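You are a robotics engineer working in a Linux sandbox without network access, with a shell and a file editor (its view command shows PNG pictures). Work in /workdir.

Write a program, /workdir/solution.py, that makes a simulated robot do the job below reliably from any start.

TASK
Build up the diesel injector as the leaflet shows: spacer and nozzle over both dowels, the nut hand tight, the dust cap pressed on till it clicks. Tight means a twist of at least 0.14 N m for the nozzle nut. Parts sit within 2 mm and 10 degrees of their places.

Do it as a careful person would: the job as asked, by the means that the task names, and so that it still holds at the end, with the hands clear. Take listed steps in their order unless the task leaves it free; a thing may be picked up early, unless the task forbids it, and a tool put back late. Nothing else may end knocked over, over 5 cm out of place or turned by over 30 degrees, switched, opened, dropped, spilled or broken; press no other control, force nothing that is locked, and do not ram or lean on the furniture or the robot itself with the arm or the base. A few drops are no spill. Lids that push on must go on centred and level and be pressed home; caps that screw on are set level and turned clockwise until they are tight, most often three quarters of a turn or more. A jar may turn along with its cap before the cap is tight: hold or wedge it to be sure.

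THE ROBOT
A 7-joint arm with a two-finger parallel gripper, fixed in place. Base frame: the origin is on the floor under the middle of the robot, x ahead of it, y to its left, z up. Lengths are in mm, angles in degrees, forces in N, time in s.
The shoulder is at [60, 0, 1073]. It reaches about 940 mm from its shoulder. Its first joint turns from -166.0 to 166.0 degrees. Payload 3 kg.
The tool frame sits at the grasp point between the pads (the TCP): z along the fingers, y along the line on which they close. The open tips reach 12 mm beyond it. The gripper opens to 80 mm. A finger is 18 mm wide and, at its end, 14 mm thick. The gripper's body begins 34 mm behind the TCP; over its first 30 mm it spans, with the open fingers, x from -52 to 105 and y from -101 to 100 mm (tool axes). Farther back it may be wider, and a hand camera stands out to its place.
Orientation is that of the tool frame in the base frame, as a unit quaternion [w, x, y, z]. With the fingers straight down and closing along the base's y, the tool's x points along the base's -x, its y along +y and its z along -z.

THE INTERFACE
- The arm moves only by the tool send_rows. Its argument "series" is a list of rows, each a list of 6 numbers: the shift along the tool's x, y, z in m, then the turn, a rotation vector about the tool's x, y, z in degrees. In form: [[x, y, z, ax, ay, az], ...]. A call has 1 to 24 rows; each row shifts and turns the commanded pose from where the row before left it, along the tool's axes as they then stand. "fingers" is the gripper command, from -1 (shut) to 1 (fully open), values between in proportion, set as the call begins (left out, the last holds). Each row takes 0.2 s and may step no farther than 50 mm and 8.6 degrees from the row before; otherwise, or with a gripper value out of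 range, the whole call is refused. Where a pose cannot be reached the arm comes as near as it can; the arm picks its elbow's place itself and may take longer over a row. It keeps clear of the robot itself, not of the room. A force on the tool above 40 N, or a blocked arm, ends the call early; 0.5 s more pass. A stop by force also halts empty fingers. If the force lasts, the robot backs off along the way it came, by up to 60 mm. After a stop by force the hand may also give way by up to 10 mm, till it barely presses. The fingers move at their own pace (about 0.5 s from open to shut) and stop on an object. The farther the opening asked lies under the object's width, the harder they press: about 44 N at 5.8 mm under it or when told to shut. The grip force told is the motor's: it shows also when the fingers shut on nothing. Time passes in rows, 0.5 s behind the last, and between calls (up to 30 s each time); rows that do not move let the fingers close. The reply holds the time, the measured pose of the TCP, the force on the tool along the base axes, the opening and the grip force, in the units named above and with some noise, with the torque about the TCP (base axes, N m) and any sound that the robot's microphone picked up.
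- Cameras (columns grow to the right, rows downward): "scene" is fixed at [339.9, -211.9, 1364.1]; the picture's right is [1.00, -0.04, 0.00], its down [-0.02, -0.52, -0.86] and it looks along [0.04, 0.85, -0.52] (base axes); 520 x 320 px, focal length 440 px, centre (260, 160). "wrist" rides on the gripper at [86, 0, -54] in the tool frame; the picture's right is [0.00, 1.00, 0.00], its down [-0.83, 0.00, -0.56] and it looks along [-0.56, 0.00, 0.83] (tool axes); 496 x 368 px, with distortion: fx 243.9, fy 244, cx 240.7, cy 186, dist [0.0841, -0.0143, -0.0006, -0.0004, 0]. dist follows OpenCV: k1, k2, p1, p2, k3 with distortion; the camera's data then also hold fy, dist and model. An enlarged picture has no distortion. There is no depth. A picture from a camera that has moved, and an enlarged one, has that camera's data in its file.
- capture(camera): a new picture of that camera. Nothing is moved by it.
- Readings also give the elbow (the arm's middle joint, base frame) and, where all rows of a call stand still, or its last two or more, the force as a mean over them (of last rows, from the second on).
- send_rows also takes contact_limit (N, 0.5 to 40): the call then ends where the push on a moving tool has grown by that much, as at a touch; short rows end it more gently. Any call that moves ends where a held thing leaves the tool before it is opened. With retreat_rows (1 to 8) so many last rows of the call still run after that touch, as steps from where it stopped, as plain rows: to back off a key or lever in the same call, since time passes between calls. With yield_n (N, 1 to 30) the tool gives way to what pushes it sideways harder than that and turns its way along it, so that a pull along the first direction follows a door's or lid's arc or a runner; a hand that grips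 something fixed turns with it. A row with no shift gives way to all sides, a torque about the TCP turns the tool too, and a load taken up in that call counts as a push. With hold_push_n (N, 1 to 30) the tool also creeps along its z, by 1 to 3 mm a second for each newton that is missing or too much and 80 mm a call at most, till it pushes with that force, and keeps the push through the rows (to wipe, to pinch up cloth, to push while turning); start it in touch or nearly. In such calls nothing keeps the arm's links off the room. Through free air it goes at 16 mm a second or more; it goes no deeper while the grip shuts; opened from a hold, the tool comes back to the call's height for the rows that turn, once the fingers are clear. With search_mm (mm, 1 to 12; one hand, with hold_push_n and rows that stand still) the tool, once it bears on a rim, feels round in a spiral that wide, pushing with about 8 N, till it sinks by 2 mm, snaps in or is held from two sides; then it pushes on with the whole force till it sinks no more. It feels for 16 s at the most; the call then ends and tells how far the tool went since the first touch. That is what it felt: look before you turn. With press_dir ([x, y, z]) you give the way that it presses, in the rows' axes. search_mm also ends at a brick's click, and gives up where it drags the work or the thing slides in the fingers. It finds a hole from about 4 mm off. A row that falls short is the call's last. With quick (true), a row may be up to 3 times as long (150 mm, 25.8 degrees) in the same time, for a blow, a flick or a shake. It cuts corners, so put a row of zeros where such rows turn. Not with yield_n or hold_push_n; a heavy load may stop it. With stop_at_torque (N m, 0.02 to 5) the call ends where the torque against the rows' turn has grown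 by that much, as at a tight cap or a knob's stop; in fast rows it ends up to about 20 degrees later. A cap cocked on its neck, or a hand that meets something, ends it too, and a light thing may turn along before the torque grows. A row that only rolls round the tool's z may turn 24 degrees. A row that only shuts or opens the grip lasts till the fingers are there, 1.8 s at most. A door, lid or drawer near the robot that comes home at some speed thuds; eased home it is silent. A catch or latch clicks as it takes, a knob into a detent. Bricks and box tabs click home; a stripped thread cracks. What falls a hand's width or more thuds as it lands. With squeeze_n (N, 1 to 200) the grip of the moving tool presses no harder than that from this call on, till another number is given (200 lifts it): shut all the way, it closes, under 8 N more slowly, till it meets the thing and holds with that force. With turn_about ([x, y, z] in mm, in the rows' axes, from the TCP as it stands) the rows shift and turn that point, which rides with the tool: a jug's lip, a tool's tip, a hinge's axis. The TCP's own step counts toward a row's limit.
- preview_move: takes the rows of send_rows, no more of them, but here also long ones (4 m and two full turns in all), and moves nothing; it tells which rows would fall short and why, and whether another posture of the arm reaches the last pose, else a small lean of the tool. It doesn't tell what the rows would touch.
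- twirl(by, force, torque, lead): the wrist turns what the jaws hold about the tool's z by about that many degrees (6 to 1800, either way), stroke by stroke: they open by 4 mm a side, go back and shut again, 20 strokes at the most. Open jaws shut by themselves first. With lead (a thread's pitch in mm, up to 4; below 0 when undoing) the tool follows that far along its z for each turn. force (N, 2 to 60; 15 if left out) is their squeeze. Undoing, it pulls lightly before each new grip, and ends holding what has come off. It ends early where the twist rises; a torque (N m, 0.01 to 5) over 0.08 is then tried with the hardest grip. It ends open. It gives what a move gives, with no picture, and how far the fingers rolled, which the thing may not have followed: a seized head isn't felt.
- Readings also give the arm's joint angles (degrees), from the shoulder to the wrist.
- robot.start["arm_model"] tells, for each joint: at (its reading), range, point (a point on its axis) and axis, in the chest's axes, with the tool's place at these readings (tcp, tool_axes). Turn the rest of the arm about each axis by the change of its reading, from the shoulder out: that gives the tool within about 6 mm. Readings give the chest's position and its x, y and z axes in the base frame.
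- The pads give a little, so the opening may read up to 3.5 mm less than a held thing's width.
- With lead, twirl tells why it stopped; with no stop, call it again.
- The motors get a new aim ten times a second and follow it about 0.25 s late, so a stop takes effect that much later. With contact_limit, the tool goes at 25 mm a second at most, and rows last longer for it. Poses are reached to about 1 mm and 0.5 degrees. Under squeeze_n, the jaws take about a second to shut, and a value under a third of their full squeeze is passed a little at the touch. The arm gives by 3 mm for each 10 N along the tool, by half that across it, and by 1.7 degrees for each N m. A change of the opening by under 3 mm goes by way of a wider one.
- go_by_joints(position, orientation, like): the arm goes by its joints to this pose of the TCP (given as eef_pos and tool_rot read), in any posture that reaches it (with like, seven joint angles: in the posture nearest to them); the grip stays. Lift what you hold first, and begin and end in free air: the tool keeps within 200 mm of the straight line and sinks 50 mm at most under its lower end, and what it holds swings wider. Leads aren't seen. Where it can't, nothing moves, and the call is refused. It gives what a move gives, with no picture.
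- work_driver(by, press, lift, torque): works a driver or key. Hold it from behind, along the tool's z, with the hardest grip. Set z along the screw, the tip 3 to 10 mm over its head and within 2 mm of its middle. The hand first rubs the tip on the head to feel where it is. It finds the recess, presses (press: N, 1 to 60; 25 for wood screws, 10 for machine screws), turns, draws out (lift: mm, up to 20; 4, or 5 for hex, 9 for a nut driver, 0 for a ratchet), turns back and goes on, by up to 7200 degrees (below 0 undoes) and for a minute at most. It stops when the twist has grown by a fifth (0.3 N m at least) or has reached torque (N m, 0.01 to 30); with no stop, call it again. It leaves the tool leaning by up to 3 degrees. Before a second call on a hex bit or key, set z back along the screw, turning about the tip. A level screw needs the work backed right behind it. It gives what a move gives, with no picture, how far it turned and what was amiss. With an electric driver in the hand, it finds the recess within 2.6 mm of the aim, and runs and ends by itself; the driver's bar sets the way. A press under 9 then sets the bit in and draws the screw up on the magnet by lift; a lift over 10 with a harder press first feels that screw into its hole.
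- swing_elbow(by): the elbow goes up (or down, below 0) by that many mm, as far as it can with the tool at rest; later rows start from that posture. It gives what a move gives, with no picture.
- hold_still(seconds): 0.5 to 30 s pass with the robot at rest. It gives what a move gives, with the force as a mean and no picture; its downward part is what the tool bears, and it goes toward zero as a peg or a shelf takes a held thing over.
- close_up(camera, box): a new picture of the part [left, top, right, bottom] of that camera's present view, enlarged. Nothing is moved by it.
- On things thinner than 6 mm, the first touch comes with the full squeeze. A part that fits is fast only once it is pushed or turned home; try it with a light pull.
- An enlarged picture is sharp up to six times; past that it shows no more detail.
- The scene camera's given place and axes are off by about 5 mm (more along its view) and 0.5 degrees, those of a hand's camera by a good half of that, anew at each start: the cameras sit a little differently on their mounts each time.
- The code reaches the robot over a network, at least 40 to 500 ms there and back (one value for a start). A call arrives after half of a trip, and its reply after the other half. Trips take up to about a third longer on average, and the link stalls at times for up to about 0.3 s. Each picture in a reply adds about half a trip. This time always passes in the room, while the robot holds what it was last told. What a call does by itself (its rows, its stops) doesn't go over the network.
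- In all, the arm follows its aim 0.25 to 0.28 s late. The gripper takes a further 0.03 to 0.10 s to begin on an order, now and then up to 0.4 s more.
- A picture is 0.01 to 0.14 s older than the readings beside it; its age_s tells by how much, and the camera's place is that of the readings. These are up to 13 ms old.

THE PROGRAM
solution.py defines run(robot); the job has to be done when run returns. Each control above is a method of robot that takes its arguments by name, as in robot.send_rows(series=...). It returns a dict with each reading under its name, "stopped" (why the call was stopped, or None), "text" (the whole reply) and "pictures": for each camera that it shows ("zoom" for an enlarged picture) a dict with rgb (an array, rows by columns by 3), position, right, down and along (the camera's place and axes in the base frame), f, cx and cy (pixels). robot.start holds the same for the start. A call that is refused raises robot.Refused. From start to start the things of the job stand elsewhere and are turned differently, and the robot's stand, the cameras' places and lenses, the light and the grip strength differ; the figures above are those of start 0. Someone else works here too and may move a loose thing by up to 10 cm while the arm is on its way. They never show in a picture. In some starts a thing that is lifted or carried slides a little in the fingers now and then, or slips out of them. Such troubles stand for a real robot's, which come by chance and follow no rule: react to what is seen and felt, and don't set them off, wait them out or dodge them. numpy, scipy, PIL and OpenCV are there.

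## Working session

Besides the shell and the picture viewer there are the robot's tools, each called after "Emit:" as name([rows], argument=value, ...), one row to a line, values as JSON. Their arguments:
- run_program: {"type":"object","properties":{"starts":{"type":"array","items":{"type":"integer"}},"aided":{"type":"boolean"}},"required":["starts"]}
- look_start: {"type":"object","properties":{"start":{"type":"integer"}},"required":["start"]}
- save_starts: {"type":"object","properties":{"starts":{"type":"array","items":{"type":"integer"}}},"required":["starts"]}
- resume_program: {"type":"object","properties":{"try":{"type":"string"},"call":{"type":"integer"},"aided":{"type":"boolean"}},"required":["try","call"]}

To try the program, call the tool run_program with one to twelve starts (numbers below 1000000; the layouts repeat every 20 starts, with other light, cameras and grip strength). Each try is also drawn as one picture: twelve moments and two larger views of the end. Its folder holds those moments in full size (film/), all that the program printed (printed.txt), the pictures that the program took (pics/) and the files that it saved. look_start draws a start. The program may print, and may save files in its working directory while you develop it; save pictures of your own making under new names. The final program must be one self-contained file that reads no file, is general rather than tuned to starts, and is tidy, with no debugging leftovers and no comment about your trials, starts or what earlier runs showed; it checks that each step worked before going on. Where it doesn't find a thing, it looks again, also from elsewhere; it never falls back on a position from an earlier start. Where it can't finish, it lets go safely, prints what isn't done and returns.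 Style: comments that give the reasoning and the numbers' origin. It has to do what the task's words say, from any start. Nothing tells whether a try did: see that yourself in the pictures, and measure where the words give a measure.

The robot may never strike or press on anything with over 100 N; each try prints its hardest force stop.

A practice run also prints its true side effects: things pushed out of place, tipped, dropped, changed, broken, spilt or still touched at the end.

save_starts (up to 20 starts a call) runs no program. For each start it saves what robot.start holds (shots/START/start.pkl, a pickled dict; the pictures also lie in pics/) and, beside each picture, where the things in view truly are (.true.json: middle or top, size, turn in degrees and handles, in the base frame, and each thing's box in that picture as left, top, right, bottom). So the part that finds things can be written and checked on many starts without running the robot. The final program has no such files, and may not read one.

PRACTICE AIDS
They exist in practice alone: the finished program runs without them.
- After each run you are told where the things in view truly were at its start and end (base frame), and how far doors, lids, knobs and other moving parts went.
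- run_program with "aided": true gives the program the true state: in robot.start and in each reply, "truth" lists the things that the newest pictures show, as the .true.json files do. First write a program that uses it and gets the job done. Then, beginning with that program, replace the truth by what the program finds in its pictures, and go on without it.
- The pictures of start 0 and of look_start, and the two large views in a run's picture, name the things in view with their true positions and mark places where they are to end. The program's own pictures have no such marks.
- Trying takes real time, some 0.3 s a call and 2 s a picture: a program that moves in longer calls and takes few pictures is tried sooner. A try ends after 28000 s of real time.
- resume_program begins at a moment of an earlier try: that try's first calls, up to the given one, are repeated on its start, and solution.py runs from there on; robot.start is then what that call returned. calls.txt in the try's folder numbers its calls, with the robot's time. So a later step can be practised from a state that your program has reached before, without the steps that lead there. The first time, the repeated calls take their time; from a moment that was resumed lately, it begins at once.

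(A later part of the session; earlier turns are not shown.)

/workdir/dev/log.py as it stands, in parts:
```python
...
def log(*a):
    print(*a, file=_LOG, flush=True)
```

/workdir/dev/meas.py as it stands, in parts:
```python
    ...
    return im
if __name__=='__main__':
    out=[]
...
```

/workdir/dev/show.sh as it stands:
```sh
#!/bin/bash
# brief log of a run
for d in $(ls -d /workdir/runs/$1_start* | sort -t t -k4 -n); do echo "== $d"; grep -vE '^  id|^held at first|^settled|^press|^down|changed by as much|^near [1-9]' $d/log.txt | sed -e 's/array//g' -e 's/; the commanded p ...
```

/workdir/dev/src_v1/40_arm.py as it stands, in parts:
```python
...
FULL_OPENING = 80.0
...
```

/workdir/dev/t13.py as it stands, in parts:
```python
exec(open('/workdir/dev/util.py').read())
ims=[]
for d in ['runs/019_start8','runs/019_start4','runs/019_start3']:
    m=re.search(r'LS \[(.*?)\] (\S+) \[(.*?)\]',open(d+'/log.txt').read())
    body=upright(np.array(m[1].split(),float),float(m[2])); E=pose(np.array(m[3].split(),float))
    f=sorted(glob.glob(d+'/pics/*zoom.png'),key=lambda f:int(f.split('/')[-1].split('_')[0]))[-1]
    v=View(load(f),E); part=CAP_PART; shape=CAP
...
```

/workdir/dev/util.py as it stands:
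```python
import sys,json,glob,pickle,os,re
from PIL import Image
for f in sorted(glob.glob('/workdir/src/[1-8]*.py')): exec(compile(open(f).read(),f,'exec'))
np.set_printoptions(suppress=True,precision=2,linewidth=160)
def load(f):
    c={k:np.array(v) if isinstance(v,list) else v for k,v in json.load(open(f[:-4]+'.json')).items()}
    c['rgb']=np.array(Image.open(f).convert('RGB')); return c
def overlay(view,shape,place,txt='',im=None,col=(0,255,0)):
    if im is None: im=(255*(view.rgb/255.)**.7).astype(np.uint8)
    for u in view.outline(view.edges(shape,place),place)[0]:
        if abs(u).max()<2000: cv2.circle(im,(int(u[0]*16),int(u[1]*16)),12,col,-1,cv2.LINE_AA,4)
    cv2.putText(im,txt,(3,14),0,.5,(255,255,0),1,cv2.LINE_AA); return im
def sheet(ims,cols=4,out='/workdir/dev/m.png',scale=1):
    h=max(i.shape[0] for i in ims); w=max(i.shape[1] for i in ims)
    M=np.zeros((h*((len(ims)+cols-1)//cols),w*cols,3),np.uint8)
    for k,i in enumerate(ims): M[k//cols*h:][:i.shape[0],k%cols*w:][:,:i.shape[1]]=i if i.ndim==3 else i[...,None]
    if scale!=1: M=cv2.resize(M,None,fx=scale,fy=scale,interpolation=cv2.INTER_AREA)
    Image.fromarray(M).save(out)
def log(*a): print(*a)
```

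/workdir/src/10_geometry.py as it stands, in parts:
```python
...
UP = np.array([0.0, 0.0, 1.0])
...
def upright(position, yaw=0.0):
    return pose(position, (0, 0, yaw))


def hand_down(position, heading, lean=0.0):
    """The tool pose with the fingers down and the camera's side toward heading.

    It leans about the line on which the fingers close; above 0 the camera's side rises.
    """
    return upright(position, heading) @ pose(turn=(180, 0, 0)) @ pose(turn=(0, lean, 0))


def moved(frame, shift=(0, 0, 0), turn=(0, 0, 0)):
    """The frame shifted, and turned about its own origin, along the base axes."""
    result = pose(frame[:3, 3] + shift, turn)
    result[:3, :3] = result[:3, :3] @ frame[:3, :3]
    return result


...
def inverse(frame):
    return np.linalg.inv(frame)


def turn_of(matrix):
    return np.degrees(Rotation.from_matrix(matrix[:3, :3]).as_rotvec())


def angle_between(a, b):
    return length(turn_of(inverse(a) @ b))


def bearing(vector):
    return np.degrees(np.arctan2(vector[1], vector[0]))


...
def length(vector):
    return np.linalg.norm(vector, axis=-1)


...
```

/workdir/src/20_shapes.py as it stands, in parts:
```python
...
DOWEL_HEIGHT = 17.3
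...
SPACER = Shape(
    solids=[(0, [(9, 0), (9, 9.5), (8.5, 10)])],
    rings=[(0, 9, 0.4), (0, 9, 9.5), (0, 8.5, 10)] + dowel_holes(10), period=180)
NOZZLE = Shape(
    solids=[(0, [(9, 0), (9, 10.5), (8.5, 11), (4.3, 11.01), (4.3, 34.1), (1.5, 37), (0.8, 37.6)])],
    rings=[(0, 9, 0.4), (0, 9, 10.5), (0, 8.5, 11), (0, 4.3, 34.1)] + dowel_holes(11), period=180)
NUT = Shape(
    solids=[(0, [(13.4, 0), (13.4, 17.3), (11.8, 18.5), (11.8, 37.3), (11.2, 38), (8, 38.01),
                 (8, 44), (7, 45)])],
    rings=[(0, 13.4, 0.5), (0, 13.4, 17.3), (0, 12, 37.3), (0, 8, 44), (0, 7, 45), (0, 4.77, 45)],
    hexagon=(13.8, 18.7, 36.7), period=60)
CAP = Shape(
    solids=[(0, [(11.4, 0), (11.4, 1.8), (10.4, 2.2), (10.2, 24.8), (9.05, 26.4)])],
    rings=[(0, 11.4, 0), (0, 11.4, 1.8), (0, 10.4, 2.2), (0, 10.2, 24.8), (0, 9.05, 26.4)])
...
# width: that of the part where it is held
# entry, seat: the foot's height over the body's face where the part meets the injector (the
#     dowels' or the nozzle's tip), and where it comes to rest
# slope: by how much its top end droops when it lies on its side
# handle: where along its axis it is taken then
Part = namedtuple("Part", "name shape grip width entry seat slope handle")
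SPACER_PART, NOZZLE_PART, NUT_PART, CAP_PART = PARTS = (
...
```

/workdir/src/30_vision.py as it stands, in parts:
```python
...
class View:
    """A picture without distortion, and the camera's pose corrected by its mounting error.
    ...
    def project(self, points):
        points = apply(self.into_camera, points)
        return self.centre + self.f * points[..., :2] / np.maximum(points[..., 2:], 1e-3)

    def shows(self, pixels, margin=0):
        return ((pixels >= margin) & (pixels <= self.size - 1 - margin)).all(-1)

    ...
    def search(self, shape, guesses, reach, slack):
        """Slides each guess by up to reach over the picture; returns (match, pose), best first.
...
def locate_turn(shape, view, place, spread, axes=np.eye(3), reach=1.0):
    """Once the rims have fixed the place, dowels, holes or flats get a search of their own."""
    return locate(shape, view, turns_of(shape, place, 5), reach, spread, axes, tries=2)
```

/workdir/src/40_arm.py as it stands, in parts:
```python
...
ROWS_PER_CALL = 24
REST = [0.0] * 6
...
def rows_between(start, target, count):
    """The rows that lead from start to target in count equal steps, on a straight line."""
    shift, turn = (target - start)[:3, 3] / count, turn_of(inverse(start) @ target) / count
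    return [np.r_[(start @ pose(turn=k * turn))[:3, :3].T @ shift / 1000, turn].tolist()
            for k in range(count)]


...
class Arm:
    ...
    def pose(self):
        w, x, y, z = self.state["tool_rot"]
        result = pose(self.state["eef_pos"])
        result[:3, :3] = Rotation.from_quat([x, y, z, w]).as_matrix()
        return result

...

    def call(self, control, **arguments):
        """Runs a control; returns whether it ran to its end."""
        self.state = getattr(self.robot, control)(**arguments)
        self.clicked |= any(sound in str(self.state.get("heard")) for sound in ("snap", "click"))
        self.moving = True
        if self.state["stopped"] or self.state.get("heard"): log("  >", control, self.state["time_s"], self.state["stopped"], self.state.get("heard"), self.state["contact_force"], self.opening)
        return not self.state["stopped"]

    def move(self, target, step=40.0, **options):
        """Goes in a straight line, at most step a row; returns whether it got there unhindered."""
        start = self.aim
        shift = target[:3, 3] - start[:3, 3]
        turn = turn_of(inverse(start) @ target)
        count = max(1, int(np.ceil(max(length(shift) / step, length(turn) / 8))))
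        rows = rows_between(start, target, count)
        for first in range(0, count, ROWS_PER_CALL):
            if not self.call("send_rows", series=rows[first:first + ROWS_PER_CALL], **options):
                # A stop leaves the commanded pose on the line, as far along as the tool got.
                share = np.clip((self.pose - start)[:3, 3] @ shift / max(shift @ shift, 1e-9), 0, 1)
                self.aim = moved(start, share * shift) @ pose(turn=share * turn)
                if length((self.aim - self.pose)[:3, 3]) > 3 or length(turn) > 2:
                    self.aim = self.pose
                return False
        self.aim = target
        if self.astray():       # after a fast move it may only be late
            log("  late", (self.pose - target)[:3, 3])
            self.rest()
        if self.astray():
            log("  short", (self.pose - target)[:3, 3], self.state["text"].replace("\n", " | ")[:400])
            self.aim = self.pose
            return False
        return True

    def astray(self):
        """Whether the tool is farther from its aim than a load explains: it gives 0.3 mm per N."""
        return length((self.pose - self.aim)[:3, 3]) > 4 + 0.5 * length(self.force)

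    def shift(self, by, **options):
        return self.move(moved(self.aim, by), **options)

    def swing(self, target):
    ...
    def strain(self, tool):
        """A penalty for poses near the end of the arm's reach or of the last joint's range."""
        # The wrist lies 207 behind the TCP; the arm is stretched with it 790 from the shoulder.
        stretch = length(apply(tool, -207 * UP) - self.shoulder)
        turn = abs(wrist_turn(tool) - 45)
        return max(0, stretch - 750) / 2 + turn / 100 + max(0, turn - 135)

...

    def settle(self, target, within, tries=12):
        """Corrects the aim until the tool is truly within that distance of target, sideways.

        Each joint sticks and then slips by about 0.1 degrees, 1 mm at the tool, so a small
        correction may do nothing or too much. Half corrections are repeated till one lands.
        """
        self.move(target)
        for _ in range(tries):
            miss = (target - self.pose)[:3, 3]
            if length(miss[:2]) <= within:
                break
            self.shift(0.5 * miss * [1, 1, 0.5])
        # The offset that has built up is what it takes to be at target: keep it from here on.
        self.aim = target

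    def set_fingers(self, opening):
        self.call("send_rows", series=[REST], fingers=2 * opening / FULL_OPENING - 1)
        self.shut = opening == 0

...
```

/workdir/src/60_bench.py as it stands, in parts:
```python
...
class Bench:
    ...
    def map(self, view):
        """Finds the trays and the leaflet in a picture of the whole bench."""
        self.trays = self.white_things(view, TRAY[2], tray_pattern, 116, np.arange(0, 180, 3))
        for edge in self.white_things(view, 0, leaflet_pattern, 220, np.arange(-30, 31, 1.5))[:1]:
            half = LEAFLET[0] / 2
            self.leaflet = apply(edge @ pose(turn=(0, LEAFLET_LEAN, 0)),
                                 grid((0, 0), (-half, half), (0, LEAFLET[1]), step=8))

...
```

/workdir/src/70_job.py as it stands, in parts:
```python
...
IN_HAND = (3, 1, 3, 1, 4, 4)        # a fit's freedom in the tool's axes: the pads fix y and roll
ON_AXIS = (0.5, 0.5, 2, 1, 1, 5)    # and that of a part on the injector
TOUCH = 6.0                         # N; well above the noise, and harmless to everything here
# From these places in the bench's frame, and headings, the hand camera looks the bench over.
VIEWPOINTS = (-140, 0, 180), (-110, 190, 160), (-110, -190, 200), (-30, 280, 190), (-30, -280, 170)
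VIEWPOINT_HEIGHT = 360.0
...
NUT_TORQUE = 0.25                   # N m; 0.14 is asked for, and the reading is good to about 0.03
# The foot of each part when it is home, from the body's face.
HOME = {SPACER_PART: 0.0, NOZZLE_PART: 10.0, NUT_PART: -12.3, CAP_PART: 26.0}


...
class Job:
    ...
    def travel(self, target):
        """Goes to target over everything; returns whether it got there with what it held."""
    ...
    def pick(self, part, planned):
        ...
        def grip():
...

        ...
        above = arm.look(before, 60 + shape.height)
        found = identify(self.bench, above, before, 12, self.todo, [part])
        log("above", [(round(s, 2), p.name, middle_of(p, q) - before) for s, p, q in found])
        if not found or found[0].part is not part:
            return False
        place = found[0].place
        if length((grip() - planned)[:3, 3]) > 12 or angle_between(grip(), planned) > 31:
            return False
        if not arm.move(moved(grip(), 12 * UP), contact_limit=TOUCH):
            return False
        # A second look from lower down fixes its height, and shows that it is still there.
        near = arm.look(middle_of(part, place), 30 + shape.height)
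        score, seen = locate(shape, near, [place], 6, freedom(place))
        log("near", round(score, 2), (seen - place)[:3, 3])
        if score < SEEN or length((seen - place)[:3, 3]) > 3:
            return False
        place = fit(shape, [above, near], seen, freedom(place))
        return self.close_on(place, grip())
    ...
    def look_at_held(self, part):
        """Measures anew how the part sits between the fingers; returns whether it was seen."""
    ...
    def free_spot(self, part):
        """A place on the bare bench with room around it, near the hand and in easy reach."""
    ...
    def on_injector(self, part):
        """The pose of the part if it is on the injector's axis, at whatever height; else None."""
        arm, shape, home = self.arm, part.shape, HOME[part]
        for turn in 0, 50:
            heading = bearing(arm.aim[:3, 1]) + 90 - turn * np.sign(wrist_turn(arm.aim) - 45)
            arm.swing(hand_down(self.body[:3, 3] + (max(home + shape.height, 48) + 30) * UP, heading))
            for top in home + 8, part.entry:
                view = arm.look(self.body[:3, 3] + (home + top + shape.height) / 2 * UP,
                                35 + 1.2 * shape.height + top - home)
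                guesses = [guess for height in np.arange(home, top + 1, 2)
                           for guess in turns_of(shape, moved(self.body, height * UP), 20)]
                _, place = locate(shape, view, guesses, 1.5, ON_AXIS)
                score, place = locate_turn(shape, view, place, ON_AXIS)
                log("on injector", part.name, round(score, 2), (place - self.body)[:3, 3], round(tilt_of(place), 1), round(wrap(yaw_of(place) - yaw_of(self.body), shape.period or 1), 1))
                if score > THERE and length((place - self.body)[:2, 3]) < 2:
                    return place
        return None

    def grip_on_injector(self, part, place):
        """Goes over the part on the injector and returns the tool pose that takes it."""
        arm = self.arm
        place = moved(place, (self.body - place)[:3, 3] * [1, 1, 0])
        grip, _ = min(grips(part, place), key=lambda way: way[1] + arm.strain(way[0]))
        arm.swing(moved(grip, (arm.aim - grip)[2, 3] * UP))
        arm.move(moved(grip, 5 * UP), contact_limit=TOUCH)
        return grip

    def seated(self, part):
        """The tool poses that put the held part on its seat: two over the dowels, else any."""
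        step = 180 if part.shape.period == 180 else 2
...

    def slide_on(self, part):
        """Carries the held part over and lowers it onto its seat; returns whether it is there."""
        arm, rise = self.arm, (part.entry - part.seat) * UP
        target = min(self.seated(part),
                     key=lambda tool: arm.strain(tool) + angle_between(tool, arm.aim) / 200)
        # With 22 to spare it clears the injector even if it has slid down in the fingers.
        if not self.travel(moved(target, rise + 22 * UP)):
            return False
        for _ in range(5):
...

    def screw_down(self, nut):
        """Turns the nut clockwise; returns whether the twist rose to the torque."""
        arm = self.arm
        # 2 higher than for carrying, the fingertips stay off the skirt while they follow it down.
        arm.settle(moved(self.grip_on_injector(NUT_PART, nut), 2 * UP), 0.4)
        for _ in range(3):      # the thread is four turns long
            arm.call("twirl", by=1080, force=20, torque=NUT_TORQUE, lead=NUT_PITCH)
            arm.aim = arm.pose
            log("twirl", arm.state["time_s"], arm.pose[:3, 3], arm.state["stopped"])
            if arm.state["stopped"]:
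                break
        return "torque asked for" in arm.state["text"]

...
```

View /workdir/dev/m.png

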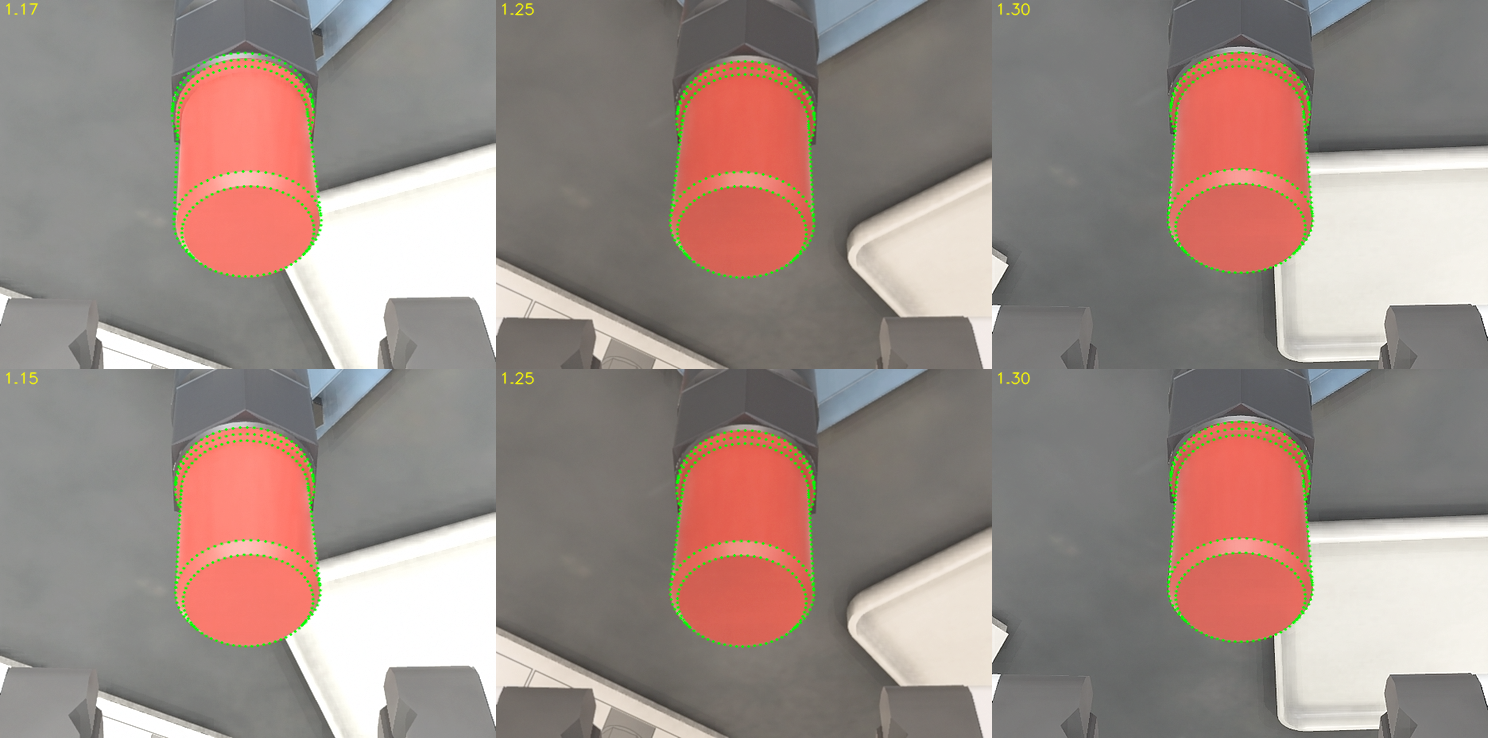

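```bash
cd /workdir && python3 - <<'E'
p='src/40_arm.py'; s=open(p).read()
a=s.index('    def call(self'); b=s.index('    def shift(self')
s=s[:a]+'''    def call(self, control, **arguments):
        """Runs a control; returns whether it ran to its end."""
        self.state = getattr(self.robot, control)(**arguments)
        self.clicked |= any(sound in str(self.state.get("heard")) for sound in ("snap", "click"))
        self.moving = True
        if self.state["stopped"] or self.state.get("heard"): log("  >", control, self.state["time_s"], self.state["stopped"], self.state.get("heard"), self.state["contact_force"], self.opening)
        if self.state["stopped"] or control == "twirl":
            self.aim = self.pose
        return not self.state["stopped"]

    def go(self, target, step, **options):
        """Sends the rows of a straight line; returns whether none was stopped."""
        start = self.aim
        shift = target[:3, 3] - start[:3, 3]
        turn = turn_of(inverse(start) @ target)
        count = max(1, int(np.ceil(max(length(shift) / step, length(turn) / 8))))
        rows = rows_between(start, target, count)
        for first in range(0, count, ROWS_PER_CALL):
            if not self.call("send_rows", series=rows[first:first + ROWS_PER_CALL], **options):
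                if "on the row's line" in self.state["stopped"] and length(turn) < 2:
                    share = (self.pose - start)[:3, 3] @ shift / max(shift @ shift, 1e-9)
                    self.aim = moved(start, np.clip(share, 0, 1) * shift)
                return False
        self.aim = target
        return True

    def move(self, target, step=40.0, **options):
        """Goes in a straight line, at most step a row; returns whether it got there unhindered.

        The aim's orientation is known to half a degree, so a long move can end some mm off.
        """
        for tolerance in 3, 5:
            if not self.go(target, step, **options):
                return False
            miss = (self.pose - target)[:3, 3]
            if length(miss) < tolerance + 0.5 * length(self.force):     # it gives 0.3 mm per N
                return True
            log("  off", tolerance, miss)
            self.aim = moved(target, miss) if angle_between(self.pose, target) < 2 else self.pose
        return False

'''+s[b:]
s=s.replace('''        self.call("send_rows", series=[REST], fingers=2 * opening / FULL_OPENING - 1)
''','''        for _ in range(3):      # a stop by force halts the fingers too
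            if self.call("send_rows", series=[REST], fingers=2 * opening / FULL_OPENING - 1):
                break
''')
s=s.replace('''        self.move(target)
        for _ in range(tries):''','''        if not self.move(target, **options):
            return False
        for _ in range(12):''').replace("def settle(self, target, within, tries=12):","def settle(self, target, within, **options):")
s=s.replace('''            self.shift(0.5 * miss * [1, 1, 0.5])
        # The offset that has built up is what it takes to be at target: keep it from here on.
        self.aim = target
''','''            if not self.shift(0.5 * miss * [1, 1, 0.5]):
                return False
        # The offset that has built up is what it takes to be at target: keep it from here on.
        self.aim = target
        return True
''')
open(p,'w').write(s)

p='src/20_shapes.py'; s=open(p).read()
s=s.replace('''# entry, seat: the foot's height over the body's face where the part meets the injector (the
#     dowels' or the nozzle's tip), and where it comes to rest
''','''# entry, seat, home: the foot's height over the body's face where the fit gets close (on the
#     dowels, the nozzle's stem, the nut's collar), where the part comes to rest, and where it is
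#     once it is screwed or pressed down
''')
a=s.index('Part = namedtuple')
s=s[:a]+'''Part = namedtuple("Part", "name shape grip width entry seat home slope handle")
SPACER_PART, NOZZLE_PART, NUT_PART, CAP_PART = PARTS = (
    Part("spacer", SPACER, 13.2, 18, DOWEL_HEIGHT, 0.0, 0.0, 0, 5),
    Part("nozzle", NOZZLE, 27.0, 14, DOWEL_HEIGHT, 10.0, 10.0, 11, 27),
    Part("nut", NUT, 33.0, 27, 10.0, -5.9, -12.3, 3, 30),
    Part("dust cap", CAP, 17.0, 22, 32.7, 27.5, 26.1, 3, 18))
'''
open(p,'w').write(s)

p='src/70_job.py'; s=open(p).read()
s=s.replace('''# The foot of each part when it is home, from the body's face.
HOME = {SPACER_PART: 0.0, NOZZLE_PART: 10.0, NUT_PART: -12.3, CAP_PART: 26.0}
''','''# Where a part that has caught on an edge is aimed next; the chamfers take in about 1 mm.
NUDGES = (0, 0), (0, 0), (0.7, 0), (-0.7, 0), (0, 0.7), (0, -0.7)
''')
s=s.replace("HOME[part]","part.home")
s=s.replace('''ON_AXIS = (0.5, 0.5, 2, 1, 1, 5)    # and that of a part on the injector
''','''ON_AXIS = (0.15, 0.15, 2, 0.5, 0.5, 5)      # that of a part that is down on the injector
CAUGHT = (1, 1, 2, 3, 3, 5)                 # and of one that has caught on the way
''')
s=s.replace('''TOUCH = 6.0                         # N; well above the noise, and harmless to everything here
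''','''TOUCH = 6.0                         # N; well above the noise, and harmless to everything here
PUSH = 10.0                         # N; enough for a chamfer to shift the hand by 1 mm
''')
s=s.replace('''            for top in home + 8, part.entry:''','''            for top, spread in (home + 8, ON_AXIS), (self.bench.built, CAUGHT):''')
s=s.replace('''guesses, 1.5, ON_AXIS)
                score, place = locate_turn(shape, view, place, ON_AXIS)''','''guesses, 1.5, spread)
                score, place = locate_turn(shape, view, place, spread)''')
s=s.replace("length((place - self.body)[:2, 3]) < 2:","length((place - self.body)[:2, 3]) < 4:")
s=s.replace('''        for turn in 0, 50:
            heading''','''        for turn in 0, 50:
            heading''').replace("np.arange(home, top + 1, 2)","np.arange(home, max(top, home + 8) + 1, 2)")
s=s.replace('''        if not arm.move(moved(grip(), 12 * UP), contact_limit=TOUCH):
''','''        if not arm.settle(moved(grip(), 12 * UP), 1, contact_limit=TOUCH):
''')
s=s.replace('''        arm.move(moved(grip, 5 * UP), contact_limit=TOUCH)
        return grip
''','''        arm.settle(moved(grip, 2 * UP), 0.4, contact_limit=TOUCH)
        return grip
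''')
s=s.replace('''        arm.settle(moved(self.grip_on_injector(NUT_PART, nut), 2 * UP), 0.4)
''','''        self.grip_on_injector(NUT_PART, nut)
''').replace('''            arm.aim = arm.pose
            log("twirl"''','''            log("twirl"''')
a=s.index('    def slide_on(self'); b=s.index('    def screw_down(self')
s=s[:a]+'''    def line_up(self, part):
        """The tool pose that seats the part as it is now held, or None if it isn't seen.

        It is measured in the posture in which it goes on: the arm's own errors vary with that.
        """
        arm = self.arm
        for _ in range(3):
            if not self.look_at_held(part):
                return None
            target = min(self.seated(part), key=lambda tool: angle_between(tool, arm.aim))
            if length((target - arm.aim)[:2, 3]) + angle_between(target, arm.aim) / 4 < 3:
                break
            arm.move(moved(target, (self.bench.built - part.seat + 12) * UP))
        return target

    def slide_on(self, part):
        """Carries the held part over and lowers it onto its seat; returns whether it is there."""
        arm = self.arm
        target = min(self.seated(part),
                     key=lambda tool: arm.strain(tool) + angle_between(tool, arm.aim) / 200)
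        # With 22 to spare it clears the injector even if it has slid down in the fingers.
        if not self.travel(moved(target, (self.bench.built - part.seat + 22) * UP)):
            return False
        for x, y in NUDGES:
            target = self.line_up(part)
            if target is None:
                return False
            if arm.settle(moved(target, (x, y, part.entry - part.seat + 3)), 0.3, contact_limit=TOUCH):
                log("settled", (arm.pose - arm.aim)[:3, 3])
                arm.move(moved(target, (x, y, -5)), step=2, contact_limit=PUSH)
                log("down", (arm.pose - target)[:3, 3], arm.force)
            self.look_at_held(part)
            if not arm.holding:
                return False
            height = (arm.pose @ self.held - self.body)[2, 3] - part.seat
            log("height", round(height, 2))
            if height < (2.5 if part is NUT_PART else 1.2):
                return True
            arm.shift((self.bench.built - part.seat + 12 - height) * UP)
        return False

'''+s[b:]
open(p,'w').write(s)
E
cat > dev/drop.py <<'E'

# development only: each part is let fall once, to exercise the recovery
_slide_on=Job.slide_on; _dropped=[]
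def _slide(self,part):
    if part in _dropped: return _slide_on(self,part)
    _dropped.append(part); arm=self.arm
    rng=np.random.default_rng(int(arm.state["time_s"]*10))
    spot=self.free_spot(part)
    self.travel(hand_down(spot+rng.uniform(70,120)*UP,bearing(spot)+180+rng.uniform(-60,120),0)@pose(turn=(rng.uniform(-25,25),rng.choice([-1,1])*rng.uniform(25,45),0)))
    arm.set_fingers(60); log("DROPPED",part.name,arm.pose[:3,3])
    return False
Job.slide_on=_slide
E
./build.sh dev/drop.py
```

```text
1370 solution.py
```

Emit:
run_program(starts=[5,6,7,9])

```text
start 5: the program ran to its end; ended at 874 s after 651 calls; force stops 0; side effects: injector cap on the floor; picture: runs/020_start5/film.png
truly, at the start (base frame, mm): spacer disc middle [689.0, 126.0, 745.0], turned -32.0 degrees; injector nozzle middle [765.0, 78.0, 759.0], turned -64.0 degrees; nozzle nut middle [744.0, 135.0, 762.0], turned 97.0 degrees; red dust cap middle [771.0, -41.0, 753.0], turned 63.0 degrees; white nut tray middle [640.0, -190.0, 746.0], turned -90.0 degrees
truly, at the end (base frame, mm): injector nozzle middle [655.0, 20.0, 875.0], turned -90.0 degrees; nozzle nut middle [655.0, 20.0, 856.0], turned 16.0 degrees; white nut tray middle [640.0, -190.0, 746.0], turned -90.0 degrees; leaflet middle [923.0, -63.0, 873.0], turned -85.0 degrees
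Stopped: the dust cap was not found. Not done: dust cap.

start 6: the program ran to its end; ended at 1397 s after 970 calls; force stops 0; side effects: none; picture: runs/020_start6/film.png
truly, at the start (base frame, mm): spacer disc middle [316.0, 563.0, 749.0], turned -45.0 degrees; injector nozzle middle [385.0, 584.0, 759.0], turned -27.0 degrees; nozzle nut middle [362.0, 334.0, 762.0], turned 147.0 degrees; red dust cap middle [439.0, 320.0, 753.0], turned -176.0 degrees; white nut tray middle [551.0, 283.0, 746.0], turned -45.0 degrees; white nozzle tray middle [273.0, 511.0, 746.0], turned -45.0 degrees
truly, at the end (base frame, mm): injector nozzle middle [413.0, 442.0, 875.0], turned 135.0 degrees; nozzle nut middle [414.0, 442.0, 856.0], turned -179.0 degrees; red dust cap middle [446.0, 410.0, 762.0], turned -135.0 degrees; white nut tray middle [551.0, 283.0, 746.0], turned -45.0 degrees; white nozzle tray middle [273.0, 511.0, 746.0], turned -45.0 degrees; leaflet middle [518.0, 721.0, 873.0], turned -42.0 degrees
Stopped: the dust cap could not be put on. Not done: dust cap.

start 7: the program ran to its end; ended at 278 s after 202 calls; force stops 0; side effects: none; picture: runs/020_start7/film.png
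truly, at the start (base frame, mm): spacer disc middle [206.0, 685.0, 745.0], turned 71.0 degrees; injector nozzle middle [458.0, 603.0, 759.0], turned 69.0 degrees; nozzle nut middle [341.0, 443.0, 762.0], turned 143.0 degrees; red dust cap middle [406.0, 400.0, 753.0], turned -136.0 degrees; white nozzle tray middle [290.0, 615.0, 746.0], turned -45.0 degrees
truly, at the end (base frame, mm): spacer disc middle [79.0, 618.0, 745.0], turned 110.0 degrees; injector nozzle middle [458.0, 603.0, 759.0], turned 69.0 degrees; nozzle nut middle [341.0, 443.0, 762.0], turned 143.0 degrees; red dust cap middle [406.0, 400.0, 753.0], turned -136.0 degrees; white nut tray middle [587.0, 318.0, 746.0], turned -45.0 degrees
Stopped: the spacer was not found. Not done: spacer, nozzle, nut, dust cap.

start 9: the program ran to its end; ended at 96 s after 76 calls; force stops 0; side effects: none; picture: runs/020_start9/film.png
truly, at the start (base frame, mm): spacer disc middle [516.0, 548.0, 745.0], turned 140.0 degrees; injector nozzle middle [267.0, 477.0, 759.0], turned -163.0 degrees; nozzle nut middle [321.0, 528.0, 762.0], turned -41.0 degrees; red dust cap middle [590.0, 285.0, 753.0], turned 9.0 degrees
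truly, at the end (base frame, mm): spacer disc middle [470.0, 367.0, 749.0], turned -171.0 degrees; injector nozzle middle [267.0, 477.0, 759.0], turned -163.0 degrees; nozzle nut middle [321.0, 528.0, 762.0], turned -41.0 degrees; red dust cap middle [590.0, 285.0, 753.0], turned 9.0 degrees; white nut tray middle [551.0, 424.0, 746.0], turned -45.0 degrees; white nozzle tray middle [254.0, 721.0, 746.0], turned -45.0 degrees
Stopped: the fingers can't get at the spacer. Not done: spacer, nozzle, nut, dust cap.
```

```bash
cd /workdir; cat > dev/brief.sh <<'E'
#!/bin/bash
/workdir/dev/show.sh $1 ${2:-150} | grep -vE '^LS|^DONE|^twirl|^  > twirl|snap|^height -?0\.[0-9]|^held [1-9]|^held 0\.[7-9]|^on injector [a-z ]*(0\.[89]|1\.)|^  off 3' | sed -e "s/'//g" -e 's/\.0,/,/g' -e 's/\.0\]/]/g' -e 's/  */ /g' -e 's/ rank 0//'
E
chmod +x dev/brief.sh; dev/brief.sh 020 | cut -c1-135 | awk '/^==/{n=0} {n++; if(n<75) print}'
```

```text
== /workdir/runs/020_start5
survey 40.8 0 [(spacer, [687, 123, 745], 0), (nozzle, [764, 75, 759], 0), (nut, [742, 132, 763], 0), (dust cap, [769, -44.
choose 3.3 19.6 wrist 28 lean 0
above [(1.37, spacer, ([ 1.97, 2.9 , -0.62])), (0.8, nozzle, ([ 1.84, 2.82, 12.39]))]
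grip 17.0 [ 0.13 0.88 13.52] at [688.44 125.56 740.39] 147.9 0
DROPPED spacer [516. 90. 811.]
survey 78.8 0 [(spacer, [457, 147, 745], 0), (nozzle, [763, 75, 759], 0), (nut, [742, 132, 763], 0), (dust cap, [769, -44.
choose 28.6 34.0 wrist 44 lean 0
above [(1.44, spacer, ([1.5 , 2.36, 0.09])), (0.83, nozzle, ([ 1.44, 2.25, 13.04]))]
grip 17.5 [ 0.26 0.55 14.36] at [458.34 148.66 741.24] 171.6 0
survey 127.4 0 [(nozzle, [764, 75, 759], 0), (nut, [742, 132, 763], 0), (dust cap, [769, -44, 754], 0)]
choose 5.5 20.1 wrist 2 lean 0
above [(1.46, nozzle, ([1.36, 2.41, 0.42]))]
grip 7.7 [-0.28 -0.32 33.23] at [765.44 77.56 740.27] -63.1 0
DROPPED nozzle [515.1 88.3 846. ]
survey 160.1 0 [(nozzle, [525, 148, 748], 103), (nut, [742, 132, 763], 0), (dust cap, [769, -44, 754], 0)]
choose 4.6 20.4 wrist 63 lean 30
above [(1.26, nozzle, ([1.47, 2.73, 0.01]))]
grip 7.1 [20.61 0.58 17.14] at [523.79 132.36 752.2 ] -151.4 102
choose 14.5 7.4 wrist 50 lean 15
put down [518.2 94.21 760.64] 87.46515124084453
survey 197.3 0 [(nozzle, [516, 88, 747], 103), (nut, [742, 132, 763], 0), (dust cap, [769, -44, 754], 0)]
choose 13.2 29.2 wrist 49 lean 30
above [(1.26, nozzle, ([ 1.61, 2.77, -0.08]))]
grip 7.2 [20. -0.16 17.21] at [507.89 74.73 751.64] 155.5 102
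choose 15.1 7.3 wrist 50 lean 15
put down [517.38 94.02 760.89] 87.26823452416436
survey 232.1 0 [(nozzle, [514, 86, 747], 103), (nut, [742, 132, 762], 0), (dust cap, [769, -44, 754], 0)]
choose 14.5 29.9 wrist 50 lean 30
above [(1.26, nozzle, ([1.68, 2.61, 0.04]))]
grip 7.0 [20.44 0.86 17.86] at [506.04 72.57 751.74] 170.8 102
choose 14.0 7.4 wrist 50 lean 15
survey 262.0 0 [(nozzle, [555, 121, 748], 103), (nut, [742, 132, 763], 0), (dust cap, [769, -44, 754], 0)]
choose -0.2 -11.1 wrist 21 lean 1
above [(1.23, nozzle, ([1.5 , 2.52, 0.01]))]
grip 7.3 [25.81 -0.62 2.39] at [540.86 113.36 752.22] 152.4 102
choose 15.6 8.0 wrist 50 lean 10
survey 291.4 0 [(nozzle, [587, 144, 759], 0), (nut, [742, 132, 763], 0), (dust cap, [769, -44, 754], 0)]
choose 10.2 24.9 wrist 73 lean 0
above [(1.33, nozzle, ([ 1.66, 2.6 , -0.27]))]
grip 7.7 [-0.09 -0.65 32.43] at [588.8 146.02 740.67] 146.4 0
survey 321.2 0 [(nozzle, [558, 145, 759], 0), (nut, [742, 132, 763], 0), (dust cap, [769, -44, 754], 0)]
choose 8.6 28.4 wrist 74 lean 0
above [(1.28, nozzle, ([ 1.5 , 2.64, -0.29]))]
grip 7.7 [-0.19 -0.07 25.73] at [559.37 147.32 740.57] 108.9 0
survey 383.2 0 [(nut, [742, 132, 763], 0), (dust cap, [769, -44, 754], 0)]
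choose 8.6 28.2 wrist -3 lean 0
above [(1.24, nut, ([1.95, 2.97, 0.49]))]
grip 24.4 [ 0.37 -1.11 31.05] at [744.51 135.24 740.15] 38.9 0
DROPPED nut [515.9 89. 826.5]
survey 418.9 0 [(nut, [484, 97, 754], 91), (dust cap, [769, -44, 754], 0)]
choose 14.0 31.5 wrist 87 lean 40
above []
survey 443.8 0 [(nut, [484, 97, 754], 91), (dust cap, [769, -44, 754], 0)]
choose 22.3 27.6 wrist 87 lean 20
above [(0.99, nut, ([1.47, 2.01, 1.12]))]
grip 26.5 [27.84 0.08 12.72] at [489.19 77.25 754.75] -169.5 91
choose 14.9 7.8 wrist 49 lean 20
put down [519.03 96.55 756.38] 90.6019570587222
survey 484.0 0 [(nut, [514, 87, 754], 91), (dust cap, [769, -44, 754], 0)]
choose 13.8 29.8 wrist 49 lean 30
above [(1.07, nut, ([1.63, 2.37, 0.43]))]
grip 26.3 [25.1 0.68 17.29] at [504.41 70.21 754.84] -34.0 91
choose 13.6 24.7 wrist 50 lean 40
put down [515.58 89.49 774.53] 20.674205357640826
survey 521.7 0 [(nut, [510, 79, 764], 0), (dust cap, [769, -44, 754], 0)]
choose 21.6 33.8 wrist 68 lean 0
above [(1.17, nut, ([ 1.45, 1.94, -0.82]))]
grip 23.9 [-0.69 -0.55 32.72] at [511.68 80.68 740.78] 47.8 0
survey 684.1 0 [(dust cap, [769, -44, 754], 0)]
choose 10.1 23.8 wrist 13 lean 12
above [(1.39, dust cap, ([ 1.33, 2.24, -0.1 ]))]
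grip 20.8 [ 4.25 0.22 17.01] at [770.98 -41.3 740.57] 0.0 0
DROPPED dust cap [514.5 -52.5 818. ]
== /workdir/runs/020_start6
survey 49.5 0 [(spacer, [316, 563, 749], 0), (nozzle, [385, 584, 758], 0), (nut, [361, 333, 763], 0), (dust cap, [438, 319
choose 4.5 23.9 wrist -15 lean 0
above [(1.22, spacer, ([-0.28, 0.7 , -0.1 ]))]
grip 16.9 [-0.11 1.57 13.85] at [315.39 563.19 744.05] 135.2 0
DROPPED spacer [109.9 549.4 840.7]
survey 92.1 0 [(spacer, [215, 600, 745], 0), (nozzle, [385, 584, 759], 0), (nut, [361, 333, 763], 0), (dust cap, [438, 319
choose 19.8 34.0 wrist 49 lean 0
above [(1.38, spacer, ([-0.42, 0.34, 0.14]))]
grip 17.1 [-0.25 -0.72 14.32] at [214.32 600.26 739.98] 128.3 0
survey 156.1 0 [(nozzle, [385, 584, 758], 0), (nut, [361, 333, 763], 0), (dust cap, [438, 319, 754], 0)]
choose 16.0 33.7 wrist 77 lean 0
above [(1.37, nozzle, ([-0.9 , 0.69, 0.34]))]
grip 7.7 [-0.13 -0.48 27.86] at [384.56 584.62 740.04] 153.4 0
DROPPED nozzle [383.1 583.5 859.6]
survey 195.6 0 [(nozzle, [407, 605, 747], 102), (nut, [361, 333, 763], 0), (dust cap, [438, 319, 754], 0)]
choose -0.7 -14.4 wrist -13 lean 1
above [(1.14, nozzle, ([-0.59, 0.82, 0.24]))]
grip 7.7 [25.74 -0.31 1.16] at [392.81 593.37 751.63] 139.4 102
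choose 28.7 8.1 wrist 41 lean 10
put down [106.57 555.7 755.14] 90.96014296642444
survey 247.3 0 [(nozzle, [106, 550, 747], 102), (nut, [361, 333, 763], 0), (dust cap, [438, 319, 754], 0)]
choose 21.3 32.0 wrist 41 lean 40
above [(1.12, nozzle, ([-0.61, 0.04, -0.35]))]
grip 7.2 [15.65 -0.55 23.07] at [114.64 534.51 751.43] -102.6 101
choose 10.5 21.4 wrist 42 lean 40
put down [114.31 541.73 771.3 ] 21.144018735348887
survey 293.2 0 [(nozzle, [114, 540, 758], 0), (nut, [361, 333, 763], 0), (dust cap, [438, 319, 754], 0)]
choose 34.2 33.3 wrist -21 lean 0
above [(1.42, nozzle, ([ 0.16, -0.42, 0.79]))]
grip 7.7 [ 1.05 0.33 27.51] at [113.75 539.51 740.49] 36.9 0
survey 348.1 0 [(nut, [361, 333, 763], 0), (dust cap, [438, 319, 754], 0)]
choose 18.6 33.7 wrist 16 lean 0
above [(1.19, nut, ([ 0.47, 0.77, -0.56]))]
grip 24.0 [ 1.04 -0.55 32.72] at [361.59 333.67 740.17] 26.9 0
 > send_rows 371.9 stopped in row 4: the held thing left the tool None [0.1, -0.5, -0.4] 0.0
DROPPED nut [363.9 335.2 911.7]
survey 378.8 0 [(nut, [367, 332, 763], 0), (dust cap, [438, 319, 754], 0)]
choose 18.6 33.8 wrist 22 lean 0
above [(1.19, nut, ([ 0.37, 0.39, -0.38]))]
grip 23.8 [ 1.3 0.49 32.2 ] at [367.05 332.58 740.7 ] 32.8 0
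survey 566.5 0 [(dust cap, [438, 319, 754], 0)]
choose 17.1 33.7 wrist 74 lean 0
above [(1.41, dust cap, ([ 0.39, 0.79, -0.14]))]
grip 19.8 [ 1.06 1.21 17.11] at [438.41 319.71 740.69] 0.0 0
 > send_rows 592.6 stopped in row 9: the held thing left the tool thud [0, 0.7, 0.5] 0.1
DROPPED dust cap [408.3 309.2 868.4]
survey 663.7 2 [(dust cap, [446, 409, 763], 91)]
choose -1.7 -14.8 wrist 93 lean 30
above [(1.32, dust cap, ([-0.32, 0.57, -0.3 ]))]
survey 763.0 2 [(dust cap, [446, 409, 763], 91)]
choose -2.2 -16.6 wrist -87 lean 40
above [(0.82, dust cap, ([ 1.05, -1.13, -1.03]))]
survey 814.4 1 [(dust cap, [445, 409, 763], 91)]
choose -1.8 -25.2 wrist 93 lean 30
above [(1.31, dust cap, ([-0.15, 0.38, -0.37]))]
survey 870.9 1 [(dust cap, [446, 409, 763], 91)]
choose -2.5 -28.3 wrist -87 lean 40
above []
survey 892.6 0 [(dust cap, [446, 409, 763], 91)]
choose -1.8 -35.3 wrist 93 lean 30
above [(1.31, dust cap, ([-0.26, 0.57, -0.39]))]
survey 916.3 0 [(dust cap, [446, 409, 763], 91)]
choose -2.4 -37.8 wrist -87 lean 40
above [(0.86, dust cap, ([ 0.99, -1.07, -0.37]))]
survey 959.7 1 [(dust cap, [445, 409, 763], 91)]
choose -1.8 -45.2 wrist 93 lean 30 rank 1
above [(1.31, dust cap, ([-0.12, 0.73, -0.18]))]
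survey 1011.8 1 [(dust cap, [446, 409, 763], 91)]
choose -2.6 -48.9 wrist -87 lean 40 rank 1
above [(0.87, dust cap, ([ 1.34, -1.97, -3.17]))]
survey 1030.6 0 [(dust cap, [446, 409, 763], 91)]
choose -1.6 -54.3 wrist 93 lean 30 rank 1
above [(1.32, dust cap, ([-0.31, 0.51, -0.45]))]
== /workdir/runs/020_start7
survey 41.5 0 [(spacer, [205, 688, 745], 0), (nozzle, [458, 604, 758], 0), (nut, [340, 444, 763], 0), (dust cap, [405, 401
choose 23.1 34.0 wrist 47 lean 0
above [(1.41, spacer, ([ 0.45, -2.42, -0. ]))]
grip 17.1 [-2.17 -1.11 14.5 ] at [205.23 685.32 739.99] 70.3 0
DROPPED spacer [117.4 612.6 828.1]
survey 238.5 4 [(nozzle, [456, 603, 758], 0), (nut, [340, 444, 762], 0), (dust cap, [405, 401, 753], 0)]
== /workdir/runs/020_start9
survey 40.1 0 [(spacer, [515, 548, 745], 0), (nozzle, [267, 477, 759], 0), (nut, [321, 528, 763], 0), (dust cap, [589, 284
choose 13.1 32.7 wrist 83 lean 0
above [(1.37, spacer, ([ 0.39, 0.5 , -0.32]))]
grip 17.2 [-0.42 -0.09 14.72] at [516.45 547.93 740.58] -40.0 0
DROPPED spacer [363.8 432. 840.1]
survey 85.0 0 [(spacer, [470, 366, 749], 91), (nozzle, [267, 478, 759], 0), (nut, [321, 528, 763], 0), (dust cap, [590, 28
choose: none -7.795768811760013 -53.34919296475134
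```

```bash
cd /workdir && grep -n '^  id' runs/020_start7/log.txt | sed -n 6,200p | grep -E '\[ *[0-9]{2}\. 6|\[ *1[0-2][0-9]\. 6' | cut -c1-170; grep -c '^  id' runs/020_start7/log.txt; cat > dev/t14.py <<'E'
exec(open('/workdir/dev/util.py').read())
def pics(d): return sorted(glob.glob(d+'/pics/*zoom.png'),key=lambda f:int(f.split('/')[-1].split('_')[0]))
def cal(d):
    m=re.search(r'LS \[(.*?)\] (\S+) \[(.*?)\]',open(d+'/log.txt').read())
    return upright(np.array(m[1].split(),float),float(m[2])),pose(np.array(m[3].split(),float))
def near(d,pt,fmin=0,fmax=1e9,after=0):
    body,E=cal(d); out=[]
    for f in pics(d):
        c=json.load(open(f[:-4]+'.json'))
        if not fmin<c['f']<fmax or int(f.split('/')[-1].split('_')[0])<after: continue
        v=View(load(f),E); u=v.project(np.array(pt,float))
        if v.shows(u,8):
            im=(255*(v.rgb/255.)**.7).astype(np.uint8); cv2.circle(im,tuple(map(int,u)),int(25*v.f/length(v.eye-pt)),(0,255,0),1); cv2.putText(im,f[9:-9],(3,14),0,.5,(255,255,0),1,cv2.LINE_AA); out.append(im)
    return out
if __name__=='__main__':
    a=near('runs/020_start7',(79,618,745),after=60); b=near('runs/020_start9',(470,367,749),fmin=900,after=60); c=near('runs/020_start6',(446,410,762),fmin=500,after=480)
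    print(len(a),len(b),len(c)); sheet(a[:3]+b[-1:]+c[-8:-3],3)
E
python3 dev/t14.py
```

```text
23:  id [ 86. 615. 752.] [(0.52, 'spacer', 0), (0.35, 'nozzle', 0), (0.3, 'spacer', 90)]
110
3 1 130
```

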